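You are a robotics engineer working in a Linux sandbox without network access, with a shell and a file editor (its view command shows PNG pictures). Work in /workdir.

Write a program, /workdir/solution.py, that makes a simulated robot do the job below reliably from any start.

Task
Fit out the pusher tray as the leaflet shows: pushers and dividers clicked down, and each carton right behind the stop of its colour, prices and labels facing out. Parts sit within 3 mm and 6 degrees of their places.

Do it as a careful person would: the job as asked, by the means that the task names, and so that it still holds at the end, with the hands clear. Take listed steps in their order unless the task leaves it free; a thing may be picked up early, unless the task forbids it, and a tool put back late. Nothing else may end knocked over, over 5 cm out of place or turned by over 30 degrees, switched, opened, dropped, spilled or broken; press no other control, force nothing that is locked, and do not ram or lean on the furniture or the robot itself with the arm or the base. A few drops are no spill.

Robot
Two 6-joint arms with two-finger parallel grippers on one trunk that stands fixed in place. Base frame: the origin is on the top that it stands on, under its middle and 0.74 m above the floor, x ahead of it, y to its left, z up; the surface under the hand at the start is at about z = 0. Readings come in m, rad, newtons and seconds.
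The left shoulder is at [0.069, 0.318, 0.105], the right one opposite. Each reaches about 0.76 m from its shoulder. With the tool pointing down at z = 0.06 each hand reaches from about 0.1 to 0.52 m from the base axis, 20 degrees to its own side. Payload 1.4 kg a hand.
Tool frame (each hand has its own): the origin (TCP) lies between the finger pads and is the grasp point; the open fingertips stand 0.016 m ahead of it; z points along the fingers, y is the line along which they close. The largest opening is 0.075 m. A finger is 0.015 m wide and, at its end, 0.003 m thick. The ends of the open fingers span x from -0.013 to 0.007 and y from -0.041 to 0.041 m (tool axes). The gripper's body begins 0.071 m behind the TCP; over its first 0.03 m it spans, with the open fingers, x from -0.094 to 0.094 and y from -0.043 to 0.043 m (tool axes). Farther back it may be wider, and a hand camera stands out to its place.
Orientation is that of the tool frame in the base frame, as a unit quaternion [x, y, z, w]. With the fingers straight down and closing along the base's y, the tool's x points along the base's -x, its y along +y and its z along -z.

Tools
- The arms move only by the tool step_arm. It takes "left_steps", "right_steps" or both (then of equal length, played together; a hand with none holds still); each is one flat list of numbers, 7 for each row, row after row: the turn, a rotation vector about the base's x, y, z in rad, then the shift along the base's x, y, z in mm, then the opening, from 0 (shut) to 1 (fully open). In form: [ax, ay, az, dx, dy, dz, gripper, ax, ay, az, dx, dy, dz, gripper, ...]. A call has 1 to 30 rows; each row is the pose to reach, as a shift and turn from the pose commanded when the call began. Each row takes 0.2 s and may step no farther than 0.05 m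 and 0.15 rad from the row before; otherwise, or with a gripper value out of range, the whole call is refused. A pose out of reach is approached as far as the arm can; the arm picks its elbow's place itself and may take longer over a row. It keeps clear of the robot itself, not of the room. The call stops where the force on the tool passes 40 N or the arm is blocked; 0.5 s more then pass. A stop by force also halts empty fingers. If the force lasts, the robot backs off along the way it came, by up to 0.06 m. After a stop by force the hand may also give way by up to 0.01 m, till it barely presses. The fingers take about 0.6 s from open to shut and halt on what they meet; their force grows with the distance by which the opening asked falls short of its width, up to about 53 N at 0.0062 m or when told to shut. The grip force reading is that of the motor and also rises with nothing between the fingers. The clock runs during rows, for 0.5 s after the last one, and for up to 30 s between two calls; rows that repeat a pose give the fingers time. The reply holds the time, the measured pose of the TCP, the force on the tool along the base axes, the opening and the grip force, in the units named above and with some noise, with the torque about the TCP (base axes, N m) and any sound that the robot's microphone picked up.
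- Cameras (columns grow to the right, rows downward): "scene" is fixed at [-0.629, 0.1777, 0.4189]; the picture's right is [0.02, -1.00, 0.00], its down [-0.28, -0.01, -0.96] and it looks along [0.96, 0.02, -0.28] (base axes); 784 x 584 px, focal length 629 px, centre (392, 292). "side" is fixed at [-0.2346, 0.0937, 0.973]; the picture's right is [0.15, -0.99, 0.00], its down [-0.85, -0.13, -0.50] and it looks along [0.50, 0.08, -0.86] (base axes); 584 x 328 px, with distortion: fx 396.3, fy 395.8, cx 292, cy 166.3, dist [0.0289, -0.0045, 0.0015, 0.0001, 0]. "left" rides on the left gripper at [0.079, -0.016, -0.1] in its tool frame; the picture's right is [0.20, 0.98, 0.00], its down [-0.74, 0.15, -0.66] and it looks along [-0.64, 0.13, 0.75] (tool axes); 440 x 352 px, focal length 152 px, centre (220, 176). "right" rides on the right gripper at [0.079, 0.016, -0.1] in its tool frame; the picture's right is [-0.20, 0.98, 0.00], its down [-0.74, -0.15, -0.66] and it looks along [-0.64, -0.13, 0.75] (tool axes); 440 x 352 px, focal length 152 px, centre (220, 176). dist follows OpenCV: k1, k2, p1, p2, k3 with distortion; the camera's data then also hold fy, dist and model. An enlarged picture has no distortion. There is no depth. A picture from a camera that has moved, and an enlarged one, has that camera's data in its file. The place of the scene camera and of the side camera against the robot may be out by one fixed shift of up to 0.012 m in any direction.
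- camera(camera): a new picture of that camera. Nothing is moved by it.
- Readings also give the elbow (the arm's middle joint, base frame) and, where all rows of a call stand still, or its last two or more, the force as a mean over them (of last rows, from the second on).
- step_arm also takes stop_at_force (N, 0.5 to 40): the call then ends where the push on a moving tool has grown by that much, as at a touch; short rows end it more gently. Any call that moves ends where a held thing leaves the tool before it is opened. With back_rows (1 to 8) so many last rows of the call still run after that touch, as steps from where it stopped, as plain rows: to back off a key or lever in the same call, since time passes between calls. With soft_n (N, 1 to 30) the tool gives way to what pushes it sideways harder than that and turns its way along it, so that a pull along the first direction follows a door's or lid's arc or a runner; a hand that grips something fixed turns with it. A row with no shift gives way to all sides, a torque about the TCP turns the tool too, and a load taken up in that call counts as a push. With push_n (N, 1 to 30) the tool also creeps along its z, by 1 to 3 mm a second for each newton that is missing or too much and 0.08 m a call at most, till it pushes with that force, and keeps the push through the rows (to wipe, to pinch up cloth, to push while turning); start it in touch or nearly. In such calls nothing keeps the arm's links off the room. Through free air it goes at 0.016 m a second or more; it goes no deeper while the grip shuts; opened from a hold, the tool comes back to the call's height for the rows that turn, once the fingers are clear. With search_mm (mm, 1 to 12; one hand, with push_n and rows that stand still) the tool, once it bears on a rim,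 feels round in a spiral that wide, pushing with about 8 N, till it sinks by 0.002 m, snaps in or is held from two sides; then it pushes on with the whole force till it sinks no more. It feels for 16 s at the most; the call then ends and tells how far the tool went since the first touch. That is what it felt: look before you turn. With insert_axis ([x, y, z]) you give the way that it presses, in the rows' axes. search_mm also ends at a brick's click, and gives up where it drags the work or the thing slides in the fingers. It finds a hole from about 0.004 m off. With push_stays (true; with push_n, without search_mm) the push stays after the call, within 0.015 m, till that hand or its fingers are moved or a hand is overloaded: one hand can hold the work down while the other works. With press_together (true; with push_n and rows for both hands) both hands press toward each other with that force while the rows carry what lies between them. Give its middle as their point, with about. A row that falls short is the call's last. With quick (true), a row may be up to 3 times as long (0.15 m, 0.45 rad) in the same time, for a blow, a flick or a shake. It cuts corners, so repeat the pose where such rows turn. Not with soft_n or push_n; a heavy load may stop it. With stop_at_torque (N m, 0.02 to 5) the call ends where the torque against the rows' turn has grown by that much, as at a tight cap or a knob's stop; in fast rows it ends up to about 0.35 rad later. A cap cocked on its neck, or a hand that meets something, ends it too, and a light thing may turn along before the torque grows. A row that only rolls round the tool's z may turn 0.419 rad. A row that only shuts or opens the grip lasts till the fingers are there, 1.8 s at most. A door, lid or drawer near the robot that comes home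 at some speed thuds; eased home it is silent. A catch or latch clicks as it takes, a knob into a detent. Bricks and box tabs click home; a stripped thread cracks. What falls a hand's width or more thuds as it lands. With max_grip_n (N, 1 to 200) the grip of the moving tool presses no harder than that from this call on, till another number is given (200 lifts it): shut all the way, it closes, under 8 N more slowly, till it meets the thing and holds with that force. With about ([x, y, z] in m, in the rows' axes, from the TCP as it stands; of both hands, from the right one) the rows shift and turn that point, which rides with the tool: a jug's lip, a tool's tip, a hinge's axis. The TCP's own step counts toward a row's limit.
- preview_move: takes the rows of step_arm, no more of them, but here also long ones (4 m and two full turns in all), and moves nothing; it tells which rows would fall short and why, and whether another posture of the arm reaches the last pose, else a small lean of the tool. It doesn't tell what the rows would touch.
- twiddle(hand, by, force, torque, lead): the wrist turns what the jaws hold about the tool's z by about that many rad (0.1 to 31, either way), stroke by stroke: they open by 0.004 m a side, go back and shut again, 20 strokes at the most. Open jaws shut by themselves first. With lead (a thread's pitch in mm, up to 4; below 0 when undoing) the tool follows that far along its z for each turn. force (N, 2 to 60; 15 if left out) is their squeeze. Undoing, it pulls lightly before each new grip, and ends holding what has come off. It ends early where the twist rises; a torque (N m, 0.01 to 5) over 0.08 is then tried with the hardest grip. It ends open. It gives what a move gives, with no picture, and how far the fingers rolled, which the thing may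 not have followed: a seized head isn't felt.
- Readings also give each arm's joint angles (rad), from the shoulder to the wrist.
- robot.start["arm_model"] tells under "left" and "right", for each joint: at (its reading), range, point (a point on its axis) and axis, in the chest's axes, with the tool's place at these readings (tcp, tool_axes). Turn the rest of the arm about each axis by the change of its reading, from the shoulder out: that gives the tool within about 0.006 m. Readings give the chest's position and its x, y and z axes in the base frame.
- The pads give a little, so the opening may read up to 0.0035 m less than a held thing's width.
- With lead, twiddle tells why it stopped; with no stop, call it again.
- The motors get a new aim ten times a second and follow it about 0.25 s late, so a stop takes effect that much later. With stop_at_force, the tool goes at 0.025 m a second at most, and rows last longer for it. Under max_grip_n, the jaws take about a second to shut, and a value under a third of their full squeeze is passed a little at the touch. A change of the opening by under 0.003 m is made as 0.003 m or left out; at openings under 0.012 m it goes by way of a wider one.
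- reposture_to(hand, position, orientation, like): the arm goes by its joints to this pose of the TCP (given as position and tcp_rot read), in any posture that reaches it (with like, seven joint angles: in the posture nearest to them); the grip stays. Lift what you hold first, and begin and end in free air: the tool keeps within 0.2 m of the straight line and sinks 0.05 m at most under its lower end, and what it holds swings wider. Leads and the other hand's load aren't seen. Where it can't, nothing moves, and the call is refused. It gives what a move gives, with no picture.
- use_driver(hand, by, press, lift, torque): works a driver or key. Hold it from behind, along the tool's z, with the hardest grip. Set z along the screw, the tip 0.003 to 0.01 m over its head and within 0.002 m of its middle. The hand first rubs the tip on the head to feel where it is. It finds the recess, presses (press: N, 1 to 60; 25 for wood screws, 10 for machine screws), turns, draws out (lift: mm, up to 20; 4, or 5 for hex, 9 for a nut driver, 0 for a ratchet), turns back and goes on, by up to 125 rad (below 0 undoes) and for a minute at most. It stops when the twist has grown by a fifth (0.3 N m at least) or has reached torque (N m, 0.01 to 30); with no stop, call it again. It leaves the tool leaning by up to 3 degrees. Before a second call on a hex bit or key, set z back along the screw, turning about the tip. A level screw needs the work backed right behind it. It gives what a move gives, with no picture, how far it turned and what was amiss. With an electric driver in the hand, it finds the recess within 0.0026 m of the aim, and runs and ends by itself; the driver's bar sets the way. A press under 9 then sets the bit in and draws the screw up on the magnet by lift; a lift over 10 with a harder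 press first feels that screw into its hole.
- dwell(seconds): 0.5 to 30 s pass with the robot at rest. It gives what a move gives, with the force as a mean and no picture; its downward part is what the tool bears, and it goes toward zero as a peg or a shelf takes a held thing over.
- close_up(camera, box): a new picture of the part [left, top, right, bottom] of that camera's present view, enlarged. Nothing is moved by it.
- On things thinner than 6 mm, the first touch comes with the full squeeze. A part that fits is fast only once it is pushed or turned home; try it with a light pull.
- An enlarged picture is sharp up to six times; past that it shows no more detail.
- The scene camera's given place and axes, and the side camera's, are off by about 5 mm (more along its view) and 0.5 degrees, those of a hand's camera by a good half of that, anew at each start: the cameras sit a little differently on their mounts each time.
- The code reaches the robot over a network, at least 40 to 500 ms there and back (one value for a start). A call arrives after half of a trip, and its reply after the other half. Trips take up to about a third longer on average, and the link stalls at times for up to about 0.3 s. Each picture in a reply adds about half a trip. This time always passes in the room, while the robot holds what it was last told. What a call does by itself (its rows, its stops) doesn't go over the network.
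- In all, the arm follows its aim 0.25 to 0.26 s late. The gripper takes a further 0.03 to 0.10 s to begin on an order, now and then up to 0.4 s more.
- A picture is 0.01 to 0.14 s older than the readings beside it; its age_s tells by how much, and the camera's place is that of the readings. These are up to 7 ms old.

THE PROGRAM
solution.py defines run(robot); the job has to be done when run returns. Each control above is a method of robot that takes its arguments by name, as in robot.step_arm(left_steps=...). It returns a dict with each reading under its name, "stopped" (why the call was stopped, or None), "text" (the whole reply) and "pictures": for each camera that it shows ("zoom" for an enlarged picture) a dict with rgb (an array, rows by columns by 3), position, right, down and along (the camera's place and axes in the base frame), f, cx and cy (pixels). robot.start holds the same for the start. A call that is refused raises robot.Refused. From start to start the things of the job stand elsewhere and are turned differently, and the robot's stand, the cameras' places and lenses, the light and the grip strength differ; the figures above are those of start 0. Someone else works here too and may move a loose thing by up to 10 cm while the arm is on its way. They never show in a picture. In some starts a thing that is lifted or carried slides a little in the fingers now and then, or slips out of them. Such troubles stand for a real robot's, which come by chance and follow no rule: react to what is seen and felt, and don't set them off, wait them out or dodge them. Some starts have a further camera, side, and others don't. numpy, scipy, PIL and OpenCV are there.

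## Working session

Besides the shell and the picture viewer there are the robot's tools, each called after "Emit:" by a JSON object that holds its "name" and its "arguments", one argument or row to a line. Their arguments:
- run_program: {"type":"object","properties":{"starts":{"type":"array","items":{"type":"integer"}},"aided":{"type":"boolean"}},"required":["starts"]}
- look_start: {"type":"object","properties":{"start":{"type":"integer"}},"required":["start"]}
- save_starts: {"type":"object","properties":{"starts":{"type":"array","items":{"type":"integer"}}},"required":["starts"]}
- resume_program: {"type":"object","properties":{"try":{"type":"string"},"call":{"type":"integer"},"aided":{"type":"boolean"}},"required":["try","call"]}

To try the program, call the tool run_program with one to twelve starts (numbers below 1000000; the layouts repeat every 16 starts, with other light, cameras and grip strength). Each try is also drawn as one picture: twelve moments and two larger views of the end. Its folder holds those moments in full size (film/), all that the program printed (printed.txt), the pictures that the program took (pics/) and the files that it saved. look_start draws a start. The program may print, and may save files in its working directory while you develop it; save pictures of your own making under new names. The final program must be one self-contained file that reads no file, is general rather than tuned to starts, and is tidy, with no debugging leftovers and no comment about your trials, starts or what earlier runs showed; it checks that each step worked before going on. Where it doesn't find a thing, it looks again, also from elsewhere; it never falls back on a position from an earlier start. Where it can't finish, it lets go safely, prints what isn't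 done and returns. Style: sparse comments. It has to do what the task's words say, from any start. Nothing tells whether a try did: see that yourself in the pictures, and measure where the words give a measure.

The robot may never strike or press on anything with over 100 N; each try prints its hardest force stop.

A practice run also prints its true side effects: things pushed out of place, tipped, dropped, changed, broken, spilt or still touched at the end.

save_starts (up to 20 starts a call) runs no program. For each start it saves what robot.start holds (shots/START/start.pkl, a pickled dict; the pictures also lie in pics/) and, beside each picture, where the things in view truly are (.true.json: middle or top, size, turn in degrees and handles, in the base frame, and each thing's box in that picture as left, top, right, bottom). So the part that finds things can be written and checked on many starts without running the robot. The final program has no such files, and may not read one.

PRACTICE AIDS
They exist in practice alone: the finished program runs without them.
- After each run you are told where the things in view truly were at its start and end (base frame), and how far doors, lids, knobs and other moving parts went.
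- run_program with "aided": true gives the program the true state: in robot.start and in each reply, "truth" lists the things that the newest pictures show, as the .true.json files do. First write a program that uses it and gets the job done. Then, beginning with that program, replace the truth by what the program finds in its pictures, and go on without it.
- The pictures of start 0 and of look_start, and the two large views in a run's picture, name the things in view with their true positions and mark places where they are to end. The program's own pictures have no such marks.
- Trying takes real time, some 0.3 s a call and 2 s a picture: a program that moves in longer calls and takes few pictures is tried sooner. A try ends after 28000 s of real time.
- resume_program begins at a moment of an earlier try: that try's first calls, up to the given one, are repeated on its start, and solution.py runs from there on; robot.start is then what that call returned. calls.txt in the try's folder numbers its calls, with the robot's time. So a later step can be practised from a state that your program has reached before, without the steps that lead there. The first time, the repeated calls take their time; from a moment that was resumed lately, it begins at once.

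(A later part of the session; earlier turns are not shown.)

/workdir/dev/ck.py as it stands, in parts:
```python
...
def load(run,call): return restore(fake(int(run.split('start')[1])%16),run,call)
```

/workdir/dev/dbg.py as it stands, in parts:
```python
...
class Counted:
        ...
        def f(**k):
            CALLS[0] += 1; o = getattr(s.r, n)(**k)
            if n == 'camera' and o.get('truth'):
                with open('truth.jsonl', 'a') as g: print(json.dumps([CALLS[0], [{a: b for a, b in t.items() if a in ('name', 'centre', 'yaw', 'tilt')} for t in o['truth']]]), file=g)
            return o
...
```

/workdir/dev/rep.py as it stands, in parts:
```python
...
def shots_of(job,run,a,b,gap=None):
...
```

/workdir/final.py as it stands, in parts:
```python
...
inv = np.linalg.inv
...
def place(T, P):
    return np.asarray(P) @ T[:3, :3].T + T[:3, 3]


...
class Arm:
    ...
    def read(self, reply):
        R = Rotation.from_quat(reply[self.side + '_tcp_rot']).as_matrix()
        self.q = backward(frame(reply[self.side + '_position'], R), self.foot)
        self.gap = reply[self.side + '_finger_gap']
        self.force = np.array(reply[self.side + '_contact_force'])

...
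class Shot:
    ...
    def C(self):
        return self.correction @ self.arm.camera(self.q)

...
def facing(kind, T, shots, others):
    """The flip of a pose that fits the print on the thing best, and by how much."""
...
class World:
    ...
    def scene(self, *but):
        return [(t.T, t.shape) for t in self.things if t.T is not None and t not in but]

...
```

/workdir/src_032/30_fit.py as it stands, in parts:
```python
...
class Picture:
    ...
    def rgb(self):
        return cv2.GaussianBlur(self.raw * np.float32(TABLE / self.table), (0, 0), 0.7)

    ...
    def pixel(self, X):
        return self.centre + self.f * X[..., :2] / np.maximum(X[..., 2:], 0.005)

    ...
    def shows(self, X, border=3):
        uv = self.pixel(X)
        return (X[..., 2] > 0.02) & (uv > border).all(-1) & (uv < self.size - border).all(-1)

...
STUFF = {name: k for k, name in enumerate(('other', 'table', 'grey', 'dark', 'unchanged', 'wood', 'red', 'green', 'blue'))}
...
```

Emit:
{"name": "run_program", "arguments": {
  "starts": [115,116,124,130,134,135,136,138,139,141,142,143],
  "aided": true
}}

```text
start 115: the program ran to its end; ended at 1561 s after 595 calls; force stops 0; side effects: divider is still touched; picture: runs/033_start115/film.png
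truly, at the start (base frame, m): shelf tray middle [0.383, 0.105, 0.013], turned -132.0 degrees; red lane stop middle [0.388, 0.372, 0.034], turned -155.0 degrees; hot spice carton middle [0.079, -0.127, 0.048], turned -107.0 degrees; green lane stop middle [0.529, 0.439, 0.034], turned -155.0 degrees; stew spice carton middle [0.187, 0.146, 0.048], turned -110.0 degrees; blue lane stop middle [0.458, 0.405, 0.034], turned -155.0 degrees; fish spice carton middle [0.089, 0.106, 0.048], turned -164.0 degrees; pusher track middle [0.516, 0.018, 0.017], turned 120.0 degrees; pusher track middle [0.143, -0.071, 0.017], turned -137.0 degrees; pusher track middle [0.293, -0.263, 0.017], turned -115.0 degrees; shelf divider middle [0.544, 0.163, 0.026], turned -135.0 degrees; shelf divider middle [0.56, 0.21, 0.005], turned 43.0 degrees; shelf divider middle [0.656, 0.19, 0.026], turned -136.0 degrees; shelf divider middle [0.661, 0.313, 0.026], turned -146.0 degrees; pusher paddle middle [0.33, -0.28, 0.033], slid to 0.0002 (shut 0.0, open 0.114); stop holder middle [0.458, 0.405, 0.012], turned -155.0 degrees
truly, at the end (base frame, m): shelf tray middle [0.383, 0.105, 0.013], turned -132.0 degrees; red lane stop middle [0.388, 0.372, 0.034], turned -155.0 degrees; hot spice carton middle [0.079, -0.127, 0.048], turned -107.0 degrees; green lane stop middle [0.529, 0.439, 0.034], turned -155.0 degrees; stew spice carton middle [0.187, 0.146, 0.048], turned -110.0 degrees; blue lane stop middle [0.458, 0.405, 0.034], turned -155.0 degrees; fish spice carton middle [0.089, 0.106, 0.048], turned -164.0 degrees; pusher track middle [0.391, 0.109, 0.029], turned -132.0 degrees; pusher track middle [0.349, 0.061, 0.029], turned -132.0 degrees; pusher track middle [0.428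, 0.15, 0.029], turned -132.0 degrees; shelf divider middle [0.326, 0.036, 0.038], turned -132.0 degrees; shelf divider middle [0.227, 0.128, 0.231], turned 163.0 degrees; shelf divider middle [0.371, 0.086, 0.038], turned -132.0 degrees; shelf divider middle [0.411, 0.131, 0.038], turned -132.0 degrees; pusher paddle middle [0.38, 0.033, 0.045], slid to 0.0002 (shut 0.0, open 0.114); pusher paddle middle [0.422, 0.081, 0.045], slid to 0.0002 (shut 0.0, open 0.114)
truly, parts that move: pusher paddle slides from 0 (shut) to 114 (open) mm: 0.2 at the start, 0.2 to 0.2 on the way, 0.2 at the end
Trying again: the pusher is not where it was.
Trying again: the left arm stopped short.
Trying again: no free way for the left arm.
Trying again: no free way for the left arm.
Trying again: no free way for the left arm.
Trying again: no free way for the left arm.
Trying again: no free way for the left arm.
Trying again: no free way for the left arm.
Trying again: no free way for the left arm.
Trying again: no free way for the left arm.
halted

start 116: the program ran to its end; ended at 2493 s after 1010 calls; force stops 0; side effects: none; picture: runs/033_start116/film.png
truly, at the start (base frame, m): shelf tray middle [0.443, 0.204, 0.013], turned -138.0 degrees; red lane stop middle [0.346, 0.41, 0.034], turned -150.0 degrees; hot spice carton middle [0.095, 0.086, 0.048], turned -107.0 degrees; green lane stop middle [0.481, 0.488, 0.034], turned -150.0 degrees; stew spice carton middle [0.288, 0.098, 0.048], turned -25.0 degrees; blue lane stop middle [0.413, 0.449, 0.034], turned -150.0 degrees; fish spice carton middle [0.156, 0.182, 0.048], turned -166.0 degrees; pusher track middle [0.412, 0.004, 0.017], turned -134.0 degrees; pusher track middle [0.347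, -0.035, 0.017], turned -135.0 degrees; pusher track middle [0.257, -0.085, 0.017], turned -132.0 degrees; shelf divider middle [0.631, 0.231, 0.026], turned -129.0 degrees; shelf divider middle [0.664, 0.271, 0.026], turned -132.0 degrees; shelf divider middle [0.662, 0.339, 0.026], turned -141.0 degrees; shelf divider middle [0.699, 0.398, 0.026], turned -117.0 degrees; stop holder middle [0.413, 0.449, 0.012], turned -150.0 degrees; pusher paddle middle [0.288, -0.112, 0.033], slid to 0.0002 (shut 0.0, open 0.114)
truly, at the end (base frame, m): shelf tray middle [0.443, 0.204, 0.013], turned -138.0 degrees; red lane stop middle [0.433, 0.311, 0.034], turned -138.0 degrees; hot spice carton middle [0.444, 0.299, 0.07], turned -138.0 degrees; green lane stop middle [0.391, 0.273, 0.034], turned -138.0 degrees; stew spice carton middle [0.403, 0.26, 0.07], turned -139.0 degrees; blue lane stop middle [0.344, 0.231, 0.034], turned 43.0 degrees; fish spice carton middle [0.355, 0.217, 0.07], turned -137.0 degrees; pusher track middle [0.494, 0.244, 0.029], turned -138.0 degrees; pusher track middle [0.405, 0.163, 0.029], turned -138.0 degrees; pusher track middle [0.452, 0.206, 0.029], turned -138.0 degrees; shelf divider middle [0.379, 0.141, 0.038], turned -138.0 degrees; shelf divider middle [0.43, 0.186, 0.038], turned -138.0 degrees; shelf divider middle [0.474, 0.227, 0.038], turned -138.0 degrees; shelf divider middle [0.513, 0.261, 0.038], turned -138.0 degrees; stop holder middle [0.412, 0.451, 0.012], turned -149.0 degrees; pusher paddle middle [0.432, 0.133, 0.045], slid to 0.0002 (shut 0.0, open 0.114)
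truly, parts that move: pusher paddle slides from 0 (shut) to 114 (open) mm: 0.2 at the start, 0.2 to 0.2 on the way, 0.2 at the end
Trying again: something is in the way of the left hand.
Trying again: something is in the way of the left hand.
All parts are fitted.

start 124: the program ran to its end; ended at 2239 s after 966 calls; force stops 0; side effects: none; picture: runs/033_start124/film.png
truly, at the start (base frame, m): shelf tray middle [0.41, 0.135, 0.013], turned -131.0 degrees; red lane stop middle [0.378, 0.43, 0.034], turned -158.0 degrees; hot spice carton middle [0.209, -0.043, 0.048], turned -150.0 degrees; green lane stop middle [0.522, 0.489, 0.034], turned -158.0 degrees; stew spice carton middle [0.243, 0.045, 0.048], turned 0.0 degrees; blue lane stop middle [0.45, 0.46, 0.034], turned -158.0 degrees; fish spice carton middle [0.111, 0.084, 0.048], turned -140.0 degrees; pusher track middle [0.238, 0.211, 0.017], turned -40.0 degrees; pusher track middle [0.35, -0.084, 0.017], turned -159.0 degrees; pusher track middle [0.306, -0.215, 0.017], turned 56.0 degrees; shelf divider middle [0.562, 0.214, 0.005], turned -136.0 degrees; shelf divider middle [0.615, 0.233, 0.026], turned -135.0 degrees; shelf divider middle [0.621, 0.299, 0.026], turned -146.0 degrees; shelf divider middle [0.662, 0.415, 0.026], turned -141.0 degrees; pusher paddle middle [0.272, -0.192, 0.033], slid to 0.0002 (shut 0.0, open 0.114); pusher paddle middle [0.365, -0.123, 0.033], slid to 0.0002 (shut 0.0, open 0.114)
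truly, at the end (base frame, m): shelf tray middle [0.409, 0.137, 0.013], turned -130.0 degrees; red lane stop middle [0.383, 0.242, 0.034], turned -129.0 degrees; hot spice carton middle [0.396, 0.229, 0.07], turned -130.0 degrees; green lane stop middle [0.347, 0.198, 0.034], turned -129.0 degrees; stew spice carton middle [0.36, 0.186, 0.07], turned -129.0 degrees; blue lane stop middle [0.306, 0.15, 0.034], turned -129.0 degrees; fish spice carton middle [0.319, 0.138, 0.07], turned -129.0 degrees; pusher track middle [0.376, 0.092, 0.029], turned -130.0 degrees; pusher track middle [0.453, 0.184, 0.029], turned -130.0 degrees; pusher track middle [0.417, 0.141, 0.029], turned -130.0 degrees; shelf divider middle [0.469, 0.204, 0.038], turned 50.0 degrees; shelf divider middle [0.355, 0.065, 0.038], turned -129.0 degrees; shelf divider middle [0.398, 0.118, 0.038], turned -130.0 degrees; shelf divider middle [0.436, 0.164, 0.038], turned -130.0 degrees; stop holder middle [0.45, 0.46, 0.012], turned -158.0 degrees
truly, parts that move: pusher paddle slides from 0 (shut) to 114 (open) mm: 0.2 at the start, 0.2 to 0.2 on the way, 0.2 at the end
Trying again: the right arm stopped short (stopped in row 17 (right hand): the held thing left the tool; the commanded pose is now the measured one).
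Trying again: something is in the way of the left hand.
All parts are fitted.

start 130: the program ran to its end; ended at 2196 s after 941 calls; force stops 0; side effects: none; picture: runs/033_start130/film.png
truly, at the start (base frame, m): shelf tray middle [0.421, 0.23, 0.013], turned -138.0 degrees; red lane stop middle [0.351, 0.427, 0.034], turned -136.0 degrees; hot spice carton middle [0.222, 0.106, 0.048], turned -142.0 degrees; green lane stop middle [0.464, 0.534, 0.034], turned -136.0 degrees; stew spice carton middle [0.224, 0.242, 0.048], turned -46.0 degrees; blue lane stop middle [0.407, 0.48, 0.034], turned -136.0 degrees; fish spice carton middle [0.133, 0.176, 0.048], turned -118.0 degrees; pusher track middle [0.358, 0.065, 0.017], turned -133.0 degrees; pusher track middle [0.313, -0.018, 0.017], turned -124.0 degrees; pusher track middle [0.23, -0.147, 0.017], turned -133.0 degrees; shelf divider middle [0.585, 0.279, 0.026], turned -141.0 degrees; shelf divider middle [0.624, 0.318, 0.026], turned -134.0 degrees; shelf divider middle [0.61, 0.391, 0.026], turned -139.0 degrees; shelf divider middle [0.665, 0.473, 0.026], turned -170.0 degrees; pusher paddle middle [0.26, -0.175, 0.033], slid to 0.0002 (shut 0.0, open 0.114); pusher paddle middle [0.348, -0.041, 0.033], slid to 0.0002 (shut 0.0, open 0.114)
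truly, at the end (base frame, m): shelf tray middle [0.421, 0.23, 0.013], turned -138.0 degrees; red lane stop middle [0.411, 0.337, 0.034], turned -138.0 degrees; hot spice carton middle [0.421, 0.323, 0.07], turned -139.0 degrees; green lane stop middle [0.368, 0.301, 0.034], turned -138.0 degrees; stew spice carton middle [0.38, 0.286, 0.07], turned -139.0 degrees; blue lane stop middle [0.321, 0.257, 0.034], turned -139.0 degrees; fish spice carton middle [0.333, 0.245, 0.07], turned -139.0 degrees; pusher track middle [0.471, 0.27, 0.029], turned -138.0 degrees; pusher track middle [0.429, 0.232, 0.029], turned -138.0 degrees; pusher track middle [0.381, 0.19, 0.029], turned -138.0 degrees; shelf divider middle [0.49, 0.287, 0.038], turned -138.0 degrees; shelf divider middle [0.452, 0.252, 0.038], turned -138.0 degrees; shelf divider middle [0.407, 0.212, 0.038], turned -138.0 degrees; shelf divider middle [0.356, 0.167, 0.038], turned -138.0 degrees; stop holder middle [0.406, 0.479, 0.012], turned -137.0 degrees; pusher paddle middle [0.409, 0.159, 0.045], slid to 0.0002 (shut 0.0, open 0.114)
truly, parts that move: pusher paddle slides from 0 (shut) to 114 (open) mm: 0.2 at the start, 0.2 to 0.2 on the way, 0.2 at the end
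Trying again: the left arm stopped short (stopped in row 12 (left hand): the held thing left the tool; the commanded pose is now the measured one).
Trying again: something is in the way of the left hand.
All parts are fitted.

start 134: the program ran to its end; ended at 2040 s after 876 calls; force stops 0; side effects: none; picture: runs/033_start134/film.png
truly, at the start (base frame, m): shelf tray middle [0.387, 0.143, 0.013], turned -130.0 degrees; red lane stop middle [0.453, 0.352, 0.034], turned -115.0 degrees; hot spice carton middle [0.105, 0.051, 0.048], turned -167.0 degrees; green lane stop middle [0.521, 0.493, 0.034], turned -115.0 degrees; stew spice carton middle [0.215, 0.22, 0.048], turned -116.0 degrees; blue lane stop middle [0.487, 0.423, 0.034], turned -115.0 degrees; fish spice carton middle [0.144, 0.12, 0.048], turned -148.0 degrees; pusher track middle [0.511, 0.028, 0.017], turned 127.0 degrees; pusher track middle [0.184, -0.056, 0.017], turned -164.0 degrees; pusher track middle [0.274, 0.018, 0.017], turned -143.0 degrees; shelf divider middle [0.554, 0.207, 0.026], turned -148.0 degrees; shelf divider middle [0.621, 0.249, 0.026], turned -136.0 degrees; shelf divider middle [0.63, 0.291, 0.026], turned -134.0 degrees; shelf divider middle [0.693, 0.359, 0.026], turned -110.0 degrees; stop holder middle [0.487, 0.423, 0.012], turned -115.0 degrees; pusher paddle middle [0.196, -0.096, 0.033], slid to 0.0002 (shut 0.0, open 0.114)
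truly, at the end (base frame, m): shelf tray middle [0.387, 0.143, 0.013], turned -130.0 degrees; red lane stop middle [0.363, 0.248, 0.034], turned -130.0 degrees; hot spice carton middle [0.377, 0.238, 0.07], turned -132.0 degrees; green lane stop middle [0.327, 0.205, 0.034], turned -130.0 degrees; stew spice carton middle [0.338, 0.192, 0.07], turned -130.0 degrees; blue lane stop middle [0.284, 0.157, 0.034], turned -130.0 degrees; fish spice carton middle [0.297, 0.144, 0.07], turned -130.0 degrees; pusher track middle [0.354, 0.098, 0.029], turned -130.0 degrees; pusher track middle [0.431, 0.189, 0.029], turned -130.0 degrees; pusher track middle [0.395, 0.147, 0.029], turned -130.0 degrees; shelf divider middle [0.448, 0.209, 0.038], turned -130.0 degrees; shelf divider middle [0.415, 0.17, 0.038], turned -130.0 degrees; shelf divider middle [0.332, 0.072, 0.038], turned -130.0 degrees; shelf divider middle [0.376, 0.124, 0.038], turned -130.0 degrees; stop holder middle [0.486, 0.423, 0.012], turned -115.0 degrees
truly, parts that move: pusher paddle slides from 0 (shut) to 114 (open) mm: 0.2 at the start, 0.2 to 0.2 on the way, 0.2 at the end
Trying again: the left arm stopped short.
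Trying again: the left arm stopped short.
Trying again: the left arm stopped short.
Trying again: the left arm stopped short.
All parts are fitted.

start 135: the program ran to its end; ended at 2156 s after 876 calls; force stops 0; side effects: none; picture: runs/033_start135/film.png
truly, at the start (base frame, m): shelf tray middle [0.342, 0.104, 0.013], turned -93.0 degrees; red lane stop middle [0.18, 0.291, 0.034], turned -104.0 degrees; hot spice carton middle [0.239, -0.256, 0.048], turned -114.0 degrees; green lane stop middle [0.217, 0.442, 0.034], turned -104.0 degrees; stew spice carton middle [0.158, 0.014, 0.048], turned -125.0 degrees; blue lane stop middle [0.198, 0.366, 0.034], turned -104.0 degrees; fish spice carton middle [0.227, -0.147, 0.048], turned 7.0 degrees; pusher track middle [0.441, -0.056, 0.017], turned -83.0 degrees; pusher track middle [0.427, -0.143, 0.017], turned -80.0 degrees; pusher track middle [0.36, -0.262, 0.017], turned -50.0 degrees; shelf divider middle [0.363, 0.258, 0.026], turned -89.0 degrees; shelf divider middle [0.39, 0.312, 0.026], turned -91.0 degrees; shelf divider middle [0.479, 0.358, 0.026], turned -84.0 degrees; shelf divider middle [0.409, 0.436, 0.026], turned -77.0 degrees; pusher paddle middle [0.391, -0.236, 0.033], slid to 0.0002 (shut 0.0, open 0.114); pusher paddle middle [0.467, -0.135, 0.033], slid to 0.0002 (shut 0.0, open 0.114)
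truly, at the end (base frame, m): shelf tray middle [0.342, 0.104, 0.013], turned -93.0 degrees; red lane stop middle [0.259, 0.172, 0.034], turned -93.0 degrees; hot spice carton middle [0.276, 0.171, 0.07], turned -93.0 degrees; green lane stop middle [0.256, 0.116, 0.034], turned -93.0 degrees; stew spice carton middle [0.273, 0.115, 0.07], turned -93.0 degrees; blue lane stop middle [0.253, 0.052, 0.034], turned -93.0 degrees; fish spice carton middle [0.27, 0.051, 0.07], turned -93.0 degrees; pusher track middle [0.347, 0.111, 0.029], turned -93.0 degrees; pusher track middle [0.344, 0.048, 0.029], turned -93.0 degrees; pusher track middle [0.35, 0.167, 0.029], turned -93.0 degrees; shelf divider middle [0.351, 0.193, 0.038], turned -93.0 degrees; shelf divider middle [0.348, 0.141, 0.038], turned -93.0 degrees; shelf divider middle [0.345, 0.081, 0.038], turned -93.0 degrees; shelf divider middle [0.342, 0.014, 0.038], turned -93.0 degrees; stop holder middle [0.197, 0.367, 0.012], turned -104.0 degrees; pusher paddle middle [0.391, 0.165, 0.045], slid to 0.0002 (shut 0.0, open 0.114)
truly, parts that move: pusher paddle slides from 0 (shut) to 114 (open) mm: 0.2 at the start, 0.2 to 0.2 on the way, 0.2 at the end
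Trying again: the left arm stopped short.
All parts are fitted.

start 136: the program ran to its end; ended at 2490 s after 1082 calls; force stops 0; side effects: none; picture: runs/033_start136/film.png
truly, at the start (base frame, m): shelf tray middle [0.273, 0.305, 0.013], turned -90.0 degrees; red lane stop middle [0.197, 0.5, 0.034], turned -59.0 degrees; hot spice carton middle [0.123, -0.055, 0.048], turned -116.0 degrees; green lane stop middle [0.116, 0.634, 0.034], turned -59.0 degrees; stew spice carton middle [0.208, 0.146, 0.048], turned 14.0 degrees; blue lane stop middle [0.157, 0.567, 0.034], turned -59.0 degrees; fish spice carton middle [0.129, 0.075, 0.048], turned -160.0 degrees; pusher track middle [0.359, 0.146, 0.017], turned -85.0 degrees; pusher track middle [0.305, 0.086, 0.017], turned -89.0 degrees; pusher track middle [0.499, -0.05, 0.017], turned 66.0 degrees; shelf divider middle [0.352, 0.451, 0.026], turned -90.0 degrees; shelf divider middle [0.36, 0.507, 0.026], turned -93.0 degrees; shelf divider middle [0.349, 0.546, 0.026], turned -92.0 degrees; shelf divider middle [0.441, 0.618, 0.026], turned -82.0 degrees; stop holder middle [0.157, 0.567, 0.012], turned -59.0 degrees; pusher paddle middle [0.461, -0.033, 0.033], slid to 0.0002 (shut 0.0, open 0.114)
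truly, at the end (base frame, m): shelf tray middle [0.273, 0.305, 0.013], turned -90.0 degrees; red lane stop middle [0.186, 0.369, 0.034], turned -90.0 degrees; hot spice carton middle [0.204, 0.371, 0.07], turned -90.0 degrees; green lane stop middle [0.187, 0.313, 0.034], turned -90.0 degrees; stew spice carton middle [0.204, 0.312, 0.07], turned -90.0 degrees; blue lane stop middle [0.187, 0.248, 0.034], turned -90.0 degrees; fish spice carton middle [0.204, 0.248, 0.07], turned -90.0 degrees; pusher track middle [0.277, 0.249, 0.029], turned -90.0 degrees; pusher track middle [0.277, 0.313, 0.029], turned -90.0 degrees; pusher track middle [0.277, 0.369, 0.029], turned -90.0 degrees; shelf divider middle [0.278, 0.215, 0.038], turned -90.0 degrees; shelf divider middle [0.277, 0.343, 0.038], turned -90.0 degrees; shelf divider middle [0.276, 0.395, 0.038], turned -90.0 degrees; shelf divider middle [0.277, 0.283, 0.038], turned -90.0 degrees; stop holder middle [0.158, 0.568, 0.012], turned -58.0 degrees
truly, parts that move: pusher paddle slides from 0 (shut) to 114 (open) mm: 0.2 at the start, 0.2 to 0.2 on the way, 0.2 at the end
Trying again: the pusher is not where it was.
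Trying again: the pusher is not where it was.
Trying again: the divider does not sit right.
All parts are fitted.

start 138: the program ran to its end; ended at 2257 s after 875 calls; force stops 0; side effects: none; picture: runs/033_start138/film.png
truly, at the start (base frame, m): shelf tray middle [0.24, 0.121, 0.013], turned -137.0 degrees; red lane stop middle [0.352, 0.313, 0.034], turned -125.0 degrees; hot spice carton middle [-0.111, -0.014, 0.048], turned -123.0 degrees; green lane stop middle [0.441, 0.441, 0.034], turned -125.0 degrees; stew spice carton middle [0.029, 0.14, 0.048], turned 117.0 degrees; blue lane stop middle [0.396, 0.377, 0.034], turned -125.0 degrees; fish spice carton middle [0.01, -0.121, 0.048], turned -138.0 degrees; pusher track middle [0.136, -0.018, 0.017], turned 50.0 degrees; pusher track middle [-0.167, -0.114, 0.017], turned -110.0 degrees; pusher track middle [0.312, -0.018, 0.017], turned 140.0 degrees; shelf divider middle [0.359, 0.196, 0.026], turned -135.0 degrees; shelf divider middle [0.449, 0.211, 0.026], turned -134.0 degrees; shelf divider middle [0.474, 0.233, 0.026], turned -135.0 degrees; shelf divider middle [0.545, 0.305, 0.026], turned -150.0 degrees; stop holder middle [0.396, 0.377, 0.012], turned -125.0 degrees; pusher paddle middle [0.285, -0.049, 0.033], slid to 0.0002 (shut 0.0, open 0.114)
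truly, at the end (base frame, m): shelf tray middle [0.24, 0.121, 0.013], turned -137.0 degrees; red lane stop middle [0.226, 0.227, 0.034], turned -137.0 degrees; hot spice carton middle [-0.111, -0.014, 0.048], turned -123.0 degrees; green lane stop middle [0.186, 0.189, 0.034], turned -136.0 degrees; stew spice carton middle [0.199, 0.177, 0.07], turned -137.0 degrees; blue lane stop middle [0.14, 0.145, 0.034], turned -137.0 degrees; fish spice carton middle [0.151, 0.131, 0.07], turned -136.0 degrees; pusher track middle [0.202, 0.079, 0.029], turned -137.0 degrees; pusher track middle [0.248, 0.123, 0.029], turned -137.0 degrees; pusher track middle [0.289, 0.162, 0.029], turned -136.0 degrees; shelf divider middle [0.308, 0.18, 0.038], turned -136.0 degrees; shelf divider middle [0.227, 0.103, 0.038], turned -136.0 degrees; shelf divider middle [0.177, 0.056, 0.038], turned -136.0 degrees; shelf divider middle [0.27, 0.144, 0.038], turned -137.0 degrees
truly, parts that move: pusher paddle slides from 0 (shut) to 114 (open) mm: 0.2 at the start, 0.2 to 0.2 on the way, 0.2 at the end
Trying again: no free way for the right arm.
Trying again: no free way for the right arm.
Trying again: no free way for the right arm.
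Trying again: no free way for the right arm.
Trying again: no way was found to fit the next part.
Trying again: no way was found to fit the next part.
Trying again: no free way for the right arm.
Trying again: no way was found to fit the next part.
Trying again: no free way for the right arm.
Not fitted: red carton.

start 139: the program ran to its end; ended at 1979 s after 857 calls; force stops 0; side effects: none; picture: runs/033_start139/film.png
truly, at the start (base frame, m): shelf tray middle [0.391, 0.171, 0.013], turned -133.0 degrees; red lane stop middle [0.388, 0.409, 0.034], turned -133.0 degrees; hot spice carton middle [0.037, 0.105, 0.048], turned -160.0 degrees; green lane stop middle [0.495, 0.523, 0.034], turned -133.0 degrees; stew spice carton middle [0.165, 0.063, 0.048], turned 66.0 degrees; blue lane stop middle [0.442, 0.466, 0.034], turned -133.0 degrees; fish spice carton middle [0.111, 0.153, 0.048], turned -109.0 degrees; pusher track middle [0.301, 0.044, 0.017], turned -135.0 degrees; pusher track middle [0.262, -0.027, 0.017], turned -148.0 degrees; pusher track middle [0.142, -0.143, 0.017], turned -59.0 degrees; shelf divider middle [0.511, 0.285, 0.026], turned -132.0 degrees; shelf divider middle [0.567, 0.281, 0.026], turned -135.0 degrees; shelf divider middle [0.591, 0.326, 0.026], turned -142.0 degrees; shelf divider middle [0.658, 0.404, 0.026], turned -126.0 degrees; pusher paddle middle [0.284, -0.062, 0.033], slid to 0.0002 (shut 0.0, open 0.114); pusher paddle middle [0.177, -0.121, 0.033], slid to 0.0002 (shut 0.0, open 0.114)
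truly, at the end (base frame, m): shelf tray middle [0.391, 0.171, 0.013], turned -133.0 degrees; red lane stop middle [0.372, 0.277, 0.034], turned -133.0 degrees; hot spice carton middle [0.385, 0.263, 0.07], turned -133.0 degrees; green lane stop middle [0.333, 0.236, 0.034], turned -134.0 degrees; stew spice carton middle [0.346, 0.223, 0.07], turned -133.0 degrees; blue lane stop middle [0.29, 0.19, 0.034], turned -133.0 degrees; fish spice carton middle [0.302, 0.177, 0.07], turned -132.0 degrees; pusher track middle [0.356, 0.128, 0.029], turned -133.0 degrees; pusher track middle [0.4, 0.174, 0.029], turned -133.0 degrees; pusher track middle [0.438, 0.215, 0.029], turned -133.0 degrees; shelf divider middle [0.333, 0.103, 0.038], turned -133.0 degrees; shelf divider middle [0.379, 0.152, 0.038], turned -133.0 degrees; shelf divider middle [0.42, 0.196, 0.038], turned -133.0 degrees; shelf divider middle [0.456, 0.234, 0.038], turned -133.0 degrees; stop holder middle [0.444, 0.465, 0.012], turned -133.0 degrees; pusher paddle middle [0.43, 0.146, 0.045], slid to 0.0002 (shut 0.0, open 0.114)
truly, parts that move: pusher paddle slides from 0 (shut) to 114 (open) mm: 0.2 at the start, 0.2 to 0.2 on the way, 0.2 at the end
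All parts are fitted.

start 141: the program ran to its end; ended at 1987 s after 884 calls; force stops 0; side effects: none; picture: runs/033_start141/film.png
truly, at the start (base frame, m): shelf tray middle [0.276, 0.3, 0.013], turned -95.0 degrees; red lane stop middle [0.134, 0.499, 0.034], turned -106.0 degrees; hot spice carton middle [0.093, 0.024, 0.048], turned -101.0 degrees; green lane stop middle [0.177, 0.649, 0.034], turned -106.0 degrees; stew spice carton middle [0.152, 0.123, 0.048], turned -16.0 degrees; blue lane stop middle [0.155, 0.574, 0.034], turned -106.0 degrees; fish spice carton middle [0.191, 0.045, 0.048], turned -82.0 degrees; pusher track middle [0.338, 0.139, 0.017], turned -84.0 degrees; pusher track middle [0.363, 0.07, 0.017], turned -96.0 degrees; pusher track middle [0.434, -0.101, 0.017], turned 144.0 degrees; shelf divider middle [0.367, 0.452, 0.026], turned -97.0 degrees; shelf divider middle [0.365, 0.506, 0.026], turned -88.0 degrees; shelf divider middle [0.325, 0.546, 0.026], turned -88.0 degrees; shelf divider middle [0.355, 0.615, 0.026], turned -76.0 degrees; pusher paddle middle [0.379, 0.144, 0.033], slid to 0.0002 (shut 0.0, open 0.114); pusher paddle middle [0.409, -0.134, 0.033], slid to 0.0002 (shut 0.0, open 0.114)
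truly, at the end (base frame, m): shelf tray middle [0.276, 0.3, 0.013], turned -95.0 degrees; red lane stop middle [0.195, 0.37, 0.034], turned -95.0 degrees; hot spice carton middle [0.212, 0.371, 0.07], turned -95.0 degrees; green lane stop middle [0.19, 0.315, 0.034], turned -94.0 degrees; stew spice carton middle [0.207, 0.313, 0.07], turned -94.0 degrees; blue lane stop middle [0.185, 0.25, 0.034], turned -95.0 degrees; fish spice carton middle [0.202, 0.249, 0.07], turned -95.0 degrees; pusher track middle [0.285, 0.363, 0.029], turned -95.0 degrees; pusher track middle [0.28, 0.307, 0.029], turned -95.0 degrees; pusher track middle [0.275, 0.243, 0.029], turned -94.0 degrees; shelf divider middle [0.273, 0.21, 0.038], turned -95.0 degrees; shelf divider middle [0.283, 0.337, 0.038], turned -95.0 degrees; shelf divider middle [0.287, 0.389, 0.038], turned -95.0 degrees; shelf divider middle [0.278, 0.277, 0.038], turned -94.0 degrees; stop holder middle [0.156, 0.574, 0.012], turned -106.0 degrees
truly, parts that move: pusher paddle slides from 0 (shut) to 114 (open) mm: 0.2 at the start, 0.2 to 0.2 on the way, 0.2 at the end
All parts are fitted.

start 142: the program ran to its end; ended at 2446 s after 1069 calls; force stops 0; side effects: none; picture: runs/033_start142/film.png
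truly, at the start (base frame, m): shelf tray middle [0.444, 0.207, 0.013], turned -139.0 degrees; red lane stop middle [0.396, 0.375, 0.034], turned -130.0 degrees; hot spice carton middle [0.06, 0.076, 0.048], turned -131.0 degrees; green lane stop middle [0.497, 0.494, 0.034], turned -130.0 degrees; stew spice carton middle [0.282, 0.143, 0.048], turned -117.0 degrees; blue lane stop middle [0.446, 0.435, 0.034], turned -130.0 degrees; fish spice carton middle [0.233, 0.03, 0.048], turned -123.0 degrees; pusher track middle [0.376, 0.048, 0.017], turned 54.0 degrees; pusher track middle [0.344, -0.04, 0.017], turned -127.0 degrees; pusher track middle [0.231, -0.187, 0.017], turned -95.0 degrees; shelf divider middle [0.618, 0.239, 0.026], turned -132.0 degrees; shelf divider middle [0.642, 0.279, 0.026], turned -136.0 degrees; shelf divider middle [0.619, 0.367, 0.026], turned -133.0 degrees; shelf divider middle [0.767, 0.327, 0.026], turned -104.0 degrees; stop holder middle [0.446, 0.435, 0.012], turned -130.0 degrees; pusher paddle middle [0.272, -0.19, 0.033], slid to 0.0002 (shut 0.0, open 0.114)
truly, at the end (base frame, m): shelf tray middle [0.444, 0.207, 0.013], turned -139.0 degrees; red lane stop middle [0.436, 0.314, 0.034], turned -140.0 degrees; hot spice carton middle [0.447, 0.3, 0.07], turned -141.0 degrees; green lane stop middle [0.394, 0.277, 0.034], turned -139.0 degrees; stew spice carton middle [0.406, 0.264, 0.07], turned -140.0 degrees; blue lane stop middle [0.346, 0.235, 0.034], turned -139.0 degrees; fish spice carton middle [0.356, 0.221, 0.07], turned -139.0 degrees; pusher track middle [0.495, 0.246, 0.029], turned -139.0 degrees; pusher track middle [0.405, 0.167, 0.029], turned -139.0 degrees; pusher track middle [0.453, 0.209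, 0.029], turned -139.0 degrees; shelf divider middle [0.379, 0.145, 0.038], turned -139.0 degrees; shelf divider middle [0.476, 0.229, 0.038], turned -139.0 degrees; shelf divider middle [0.43, 0.189, 0.038], turned -139.0 degrees; shelf divider middle [0.515, 0.263, 0.038], turned -139.0 degrees; stop holder middle [0.452, 0.43, 0.012], turned -131.0 degrees; pusher paddle middle [0.432, 0.136, 0.045], slid to 0.0002 (shut 0.0, open 0.114)
truly, parts that move: pusher paddle slides from 0 (shut) to 114 (open) mm: 0.2 at the start, 0.2 to 0.2 on the way, 0.2 at the end
Trying again: the left hand did not get hold of the pusher.
Trying again: the pusher is not where it was.
Trying again: something is in the way of the left hand.
All parts are fitted.

start 143: the program ran to its end; ended at 2267 s after 956 calls; force stops 0; side effects: none; picture: runs/033_start143/film.png
truly, at the start (base frame, m): shelf tray middle [0.226, 0.307, 0.013], turned -93.0 degrees; red lane stop middle [0.163, 0.512, 0.034], turned -91.0 degrees; hot spice carton middle [0.136, 0.023, 0.048], turned -62.0 degrees; green lane stop middle [0.165, 0.668, 0.034], turned -91.0 degrees; stew spice carton middle [0.183, 0.14, 0.048], turned -87.0 degrees; blue lane stop middle [0.164, 0.59, 0.034], turned -91.0 degrees; fish spice carton middle [0.074, 0.133, 0.048], turned -113.0 degrees; pusher track middle [0.362, 0.123, 0.017], turned -93.0 degrees; pusher track middle [0.333, 0.064, 0.017], turned -88.0 degrees; pusher track middle [0.342, -0.094, 0.017], turned -151.0 degrees; shelf divider middle [0.302, 0.451, 0.026], turned -96.0 degrees; shelf divider middle [0.307, 0.51, 0.026], turned -97.0 degrees; shelf divider middle [0.309, 0.564, 0.026], turned -92.0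 degrees; shelf divider middle [0.295, 0.654, 0.026], turned -69.0 degrees; leaflet middle [0.532, 0.397, 0.133], turned -94.0 degrees; pusher paddle middle [0.403, 0.121, 0.033], slid to 0.0002 (shut 0.0, open 0.114)
truly, at the end (base frame, m): shelf tray middle [0.267, 0.305, 0.013], turned -94.0 degrees; red lane stop middle [0.185, 0.375, 0.034], turned -94.0 degrees; hot spice carton middle [0.202, 0.374, 0.07], turned -94.0 degrees; green lane stop middle [0.181, 0.319, 0.034], turned -93.0 degrees; stew spice carton middle [0.199, 0.316, 0.07], turned -93.0 degrees; blue lane stop middle [0.177, 0.256, 0.034], turned -94.0 degrees; fish spice carton middle [0.196, 0.254, 0.07], turned -90.0 degrees; pusher track middle [0.272, 0.313, 0.029], turned -94.0 degrees; pusher track middle [0.268, 0.249, 0.029], turned -94.0 degrees; pusher track middle [0.276, 0.369, 0.029], turned -94.0 degrees; shelf divider middle [0.265, 0.215, 0.038], turned -94.0 degrees; shelf divider middle [0.274, 0.343, 0.038], turned -94.0 degrees; shelf divider middle [0.277, 0.395, 0.038], turned -94.0 degrees; shelf divider middle [0.27, 0.283, 0.038], turned -94.0 degrees; stop holder middle [0.156, 0.59, 0.012], turned -91.0 degrees
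truly, parts that move: pusher paddle slides from 0 (shut) to 114 (open) mm: 0.2 at the start, 0.2 to 0.2 on the way, 0.2 at the end
Trying again: the left hand did not get hold of the pusher.
Trying again: the pusher is not where it was.
Trying again: the left arm stopped short.
Trying again: the left arm stopped short.
All parts are fitted.
```

```bash
cd /workdir; grep -n "blue stop\|facing" runs/033_start116/log.txt | cut -c1-190 | head -60; sed -n 1,135p src/47_find.py | sed -n '/^def facing/,$p'
```

```text
22: 293 c146 find 0 blue stop ('0.06', 232, array([419.8, 483.4,   2. ]), array([-0.,  1., -0.]))
33: 385 c166 find 1 blue stop ('0.64', 156, array([415.5, 452.9,  12. ]), array([0., 0., 1.]))
42: 396 c166 refine blue stop [-0.5 -0.2  0.   0.   0.  -0.8] 1.0
43: 412 c172 refine blue stop [-0.5 -1.1  0.   0.   0.  -1.6] 3.8
58: 580 c277    review blue stop 0.56 70 1.5
398:1752 c669    review blue stop 0.28 31 1.6
411:1813 c687    facing True 1.2
416:1834 c693    facing True 1.0
435:1908 c721    review blue stop 0.14 25 2.7
445:1950 c736    facing True 0.0
450:1961 c741    facing True 0.0
456:1979 c747    facing True 0.0
465:2014 c761 STEP blue stop [416.1 450.   12. ] 2.9 l[-0,0,49 w4 t0] 0
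466:2022 c767    confirm blue stop 0.56 82 [-1.2  2.7  0.7  0.4 -0.1  1. ]
473:2042 c774 STEP blue stop held 1.3 l[0,0,47 w4 t0] 0
477:2068 c782    facing True 0.9
482:2081 c787    facing True 1.0
494:2134 c806    seated? blue stop 0.49 0.49 86 [ 0.2  1.   0.4 -0.1 -0.2  0.2]
500:2153 c815    seated? blue stop 0.65 0.65 96 [-0.2  0.1  0.1  0.1 -0.1 -0.1]
514:2212 c834    facing True 0.0
519:2231 c840    facing True 0.0
523:2241 c845    facing True 0.0
529:2264 c851    facing True 0.0
535:2286 c858    facing True 0.0
553:2363 c886    facing True 9.0
558:2375 c891    facing True 9.0
563:2395 c898    facing True 7.8
569:2411 c904    facing True 7.8
575:2429 c911    facing True 6.8
580:2440 c916    facing True 6.8
609:2578 c965    facing True 12.4
614:2590 c970    facing True 0.0
619:2606 c976    facing True 0.0
625:2627 c982    facing True 0.0
def facing(kind, T, shots, others):
    """The flip of a pose that fits the print on the thing best, and by how much."""
    P, normals, printed = kind.marks
    merit = np.array([-6.0 * ((T @ F)[2, 2] < -0.5) for F in kind.flips])
    for shot in shots:
        if np.linalg.norm(shot.C[:3, 3] - T[:3, 3]) < 0.45 and shot.wide.shows(place(inv(shot.C), T[:3, 3])):
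            for k, F in enumerate(kind.flips):
                X = place(T @ F, P)
                slant = (unit(shot.C[:3, 3] - X) * (normals @ (T @ F)[:3, :3].T)).sum(1)
                best, uv, fine = shot.detail(X, others)
                weight = (fine * slant / 300 - 0.4).clip(0, 1)
                i = np.flatnonzero(weight)
                stuff = np.array([pic.stuff for pic in shot.pictures])[(best[i], *uv[i].astype(int).T[::-1])]
                merit[k] -= 0.2 * weight[i] @ np.where(stuff == STUFF['wood'], 0.5, (stuff != kind.stuff[0]) != printed[i])
    order = np.argsort(-merit)
    return kind.flips[order[0]], merit[order[0]] - merit[order[1]]
```

```bash
cd /workdir; grep -n "STEP\|TROUBLE\|reply" runs/033_start115/log.txt | tail -28 | cut -c1-260; echo; grep -n "STEP\|TROUBLE\|reply" runs/033_start138/log.txt | tail -28 | cut -c1-200
```

```text
237:1077 c405 STEP divider [545.4 161.2   0. ] 1.2 l[0,27,42 w3 t15] 0
246:1101 c416 STEP divider held 0.2 l[-0,26,43 w3 t15] 0
276:1199 c450 STEP divider [657.9 187.7   0. ] 2.8 l[0,-31,40 w3 t45] 0
288:1232 c463 STEP divider held 1.1 l[0,-31,41 w3 t45] 0
311:1312 c489    reply left [-0.5  0.   2.4] stopped in row 4 (left hand): the arm was blocked; the commanded pose is now the measured one  
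320:1348 c506    reply left [-2.1  2.7  6.7] stopped in row 4 (left hand): the arm was blocked (hand on something outside); the commanded pose is now the measured one  
322:1356 c509 STEP divider [665.1 313.7   0. ] 3.2 l[0,4,41 w3 t30] 24
331:1384 c520 STEP divider held 0.6 l[0,3,40 w3 t29] 0
370:1530 c555 STEP divider [544.  192.2   7.7] 14.3 l[-10,-34,26 w52 t90]air r[0,0,42 w3 t0]table l[0,-27,42 w3 t15] 0
377:1561 c568 STEP divider held 10.6 l[-16,-36,27 w52 t90]air r[0,0,42 w3 t0]table l[0,-27,42 w3 t15] 0
385:1620 c586    reply left [ 0.8  0.1 -2.5] None  left hand out of reach, approached as far as the arm can: row 2 (row 2: the arm can't take that pose from this posture; short by 0.012 m and 0.105 rad)
386:1620 c586 TROUBLE the left arm stopped short 
388:1626 c588 STEP divider held 3.9 r[-1,3,41 w3 t0]table l[0,27,42 w3 t15] 0
389:1634 c588 TROUBLE no free way for the left arm 
391:1650 c589 STEP divider held 6.4 r[-1,3,41 w3 t0]table l[0,27,42 w3 t15] 0
392:1657 c589 TROUBLE no free way for the left arm 
394:1673 c590 STEP divider held 8.9 r[-1,3,41 w3 t0]table l[0,27,42 w3 t15] 0
395:1680 c590 TROUBLE no free way for the left arm 
397:1695 c591 STEP divider held 11.4 r[-1,3,41 w3 t0]table l[0,27,42 w3 t15] 0
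398:1704 c591 TROUBLE no free way for the left arm 
400:1721 c592 STEP divider held 13.9 r[-1,3,41 w3 t0]table l[0,27,42 w3 t15] 0
401:1728 c592 TROUBLE no free way for the left arm 
403:1744 c593 STEP divider held 16.4 r[-1,3,41 w3 t0]table l[0,27,42 w3 t15] 0
404:1753 c593 TROUBLE no free way for the left arm 
406:1772 c594 STEP divider held 18.9 r[-1,3,41 w3 t0]table l[0,27,42 w3 t15] 0
407:1781 c594 TROUBLE no free way for the left arm 
409:1798 c595 STEP divider held 21.4 r[-1,3,41 w3 t0]table l[0,27,42 w3 t15] 0
410:1806 c595 TROUBLE no free way for the left arm 

246:1124 c420 STEP divider held 0.2 l[-1,-28,39 w3 t14] 0
284:1271 c458 STEP divider [448.2 212.7   0. ] 1.1 l[0,27,42 w3 t15] 0
295:1298 c469 STEP divider held 0.2 l[1,25,45 w3 t15] 0
320:1386 c500 STEP divider [472.9 234.9   0. ] 0.9 l[0,-27,42 w3 t15] 0
334:1419 c513 STEP divider held 0.2 l[-1,-26,42 w3 t15] 0
363:1519 c546 STEP blue stop [394.6 379.1  12. ] 0.5 l[2,0,42 w4 t15] 0
373:1546 c557 STEP blue stop held 0.3 l[2,-1,44 w4 t15] 0
397:1639 c590 STEP green stop [439.  444.9  12. ] 0.5 l[2,0,42 w4 t15] 0
408:1680 c604 STEP green stop held 0.2 l[2,-1,45 w4 t15] 0
430:1778 c637 STEP red stop [349.7 314.4  12. ] 1.4 l[13,0,42 w4 t0] 0
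438:1811 c650 STEP red stop held 0.3 l[14,-1,41 w4 t0] 0
467:1907 c690 STEP green carton [ 27.2 138.6   0. ] 0.0 l[-0,0,85 w30 t0] 0
474:1934 c700 STEP green carton held 0.0 l[3,0,85 w30 t1] 0
502:2030 c738 STEP blue carton [  10.9 -122.    -0. ] 0.7 r[11,0,85 w30 t15] 0
510:2060 c749 STEP blue carton held 0.2 r[13,2,84 w30 t15] 0
538:2191 c791 STEP red carton [-111.3  -10.1    0. ] 9.8 r[16,0,81 w30 t60]table l[-0,0,56 w30 t0] 0
539:2208 c793 TROUBLE no free way for the right arm 
541:2212 c793 STEP red carton [-111.3  -10.1    0. ] 12.3 r[16,0,81 w30 t60]table l[-0,0,56 w30 t0] 0
542:2218 c793 TROUBLE no free way for the right arm 
544:2223 c793 STEP red carton [-111.3  -10.1    0. ] 14.8 r[16,0,81 w30 t60]table l[-0,0,56 w30 t0] 0
545:2230 c793 TROUBLE no free way for the right arm 
547:2235 c793 STEP red carton [-111.3  -10.1    0. ] 17.3 r[16,0,81 w30 t60]table l[-0,0,56 w30 t0] 0
548:2242 c793 TROUBLE no free way for the right arm 
550:2244 c793 TROUBLE no way was found to fit the next part 
554:2315 c819 TROUBLE no way was found to fit the next part 
556:2352 c834 TROUBLE no free way for the right arm 
560:2398 c860 TROUBLE no way was found to fit the next part 
562:2434 c875 TROUBLE no free way for the right arm 
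```

```bash
cd /workdir; cat > dev/t93.py <<'E'
exec(open('/workdir/dev/rep.py').read())
run='033_start116'; cks=sorted(int(f[:-4]) for f in os.listdir(f'runs/{run}/ck')); print(cks[:4])
job=load(run,cks[1]); t=next(t for t in job.things if t.name=='blue stop')
shots=shots_of(job,run,60,172); ims=[]
for s in shots:
    fl,m=facing(t.kind,t.T,[s],job.scene(t))
    if m>0.15:
        print(s.call,s.arm.side,fl is t.kind.flips[0],round(m,2),place(inv(t.T),s.C[:3,3])*1e3)
        X=place(inv(s.C),place(t.T,t.shape.corners)); p=max((p for p in s.pictures if p.shows(X).all()),key=lambda p:p.f,default=s.wide)
        uv=p.pixel(X); c=uv.mean(0); r=int(np.ptp(uv,axis=0).max()*.8)
        crop=lambda im:cv2.resize(cv2.getRectSubPix(im,(2*r,2*r),tuple(map(float,c))),(260,260),interpolation=cv2.INTER_NEAREST)
        pal=np.random.default_rng(3).integers(0,255,(20,3)).astype('u1')
        ims.append(np.vstack([crop(p.rgb.clip(0,255).astype('u1')),crop(pal[p.stuff])]))
cv2.imwrite('v.png',np.hstack(ims)[...,::-1]); print(STUFF)
E
python dev/t93.py; grep -n -A22 "^def classify\|^STUFF\|^def stuff" src/30_fit.py | head -60
```

```text
[0, 172, 291, 304]
98 left False 0.25 [-271.1 -136.1  293.1]
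107 left False 2.67 [114.9  77.4 259.7]
127 left True 0.45 [124.  -37.  259.5]
148 left False 0.39 [-40.4  31.9 258.9]
152 left True 3.58 [-103.5  -82.2  250.9]
158 left False 0.43 [-178.1   92.5  255.2]
161 left False 1.4 [-49.6  43.7 264.6]
165 left True 1.87 [-103.2  -82.   251.5]
168 left True 3.2 [-103.   -81.3  250.8]
171 left False 1.4 [-102.7   93.   231.9]
{'other': 0, 'table': 1, 'grey': 2, 'dark': 3, 'unchanged': 4, 'wood': 5, 'red': 6, 'green': 7, 'blue': 8}
38:STUFF = {name: k for k, name in enumerate(('other', 'table', 'grey', 'dark', 'unchanged', 'wood', 'red', 'green', 'blue'))}
39-
40-
41:def classify(rgb):
42-    r, g, b = np.moveaxis(np.log(rgb + 4), -1, 0)
43-    light, warm, red = g - np.log(TABLE[1]), g - b, r - g
44-    tan = warm + 1.5 * red + 0.08 * light
45-    tests = {'blue': r - b < -0.15, 'green': red < -0.15, 'red': red > 0.55, 'wood': (red > 0.2) & (tan > 0.68),
46-             'dark': (light < -0.65) & (tan < 0.4), 'grey': tan < 0.375, 'table': (tan > 0.405) & (tan < 0.68)}
47-    return np.select(list(tests.values()), [STUFF[name] for name in tests]).astype(np.uint8)
48-
49-
50-def table_colour(rgb):
51-    c = cv2.blur(rgb, (5, 5))[::3, ::3].reshape(-1, 3) + 1.0
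52-    warm, red = np.log(c[:, 1] / c[:, 2]), np.log(c[:, 0] / c[:, 1])
53-    likely = (warm > 0.12) & (warm < 0.7) & (red > -0.08) & (red < 0.33) & (c[:, 1] > 70) & (c[:, 0] < 250)
54-    if likely.sum() < 50:
55-        return np.array(TABLE, float)
56-    c, warm = c[likely], warm[likely]
57-    keep = (c[:, 1] >= np.percentile(c[:, 1], 45))
58-    keep &= warm >= np.percentile(warm[keep], 40)
59-    return np.median(c[keep], axis=0)
60-
61-
62-def cast(scene, eye, rays):
63-    """Distance to the first thing along each ray, and the colour to be expected there."""
```

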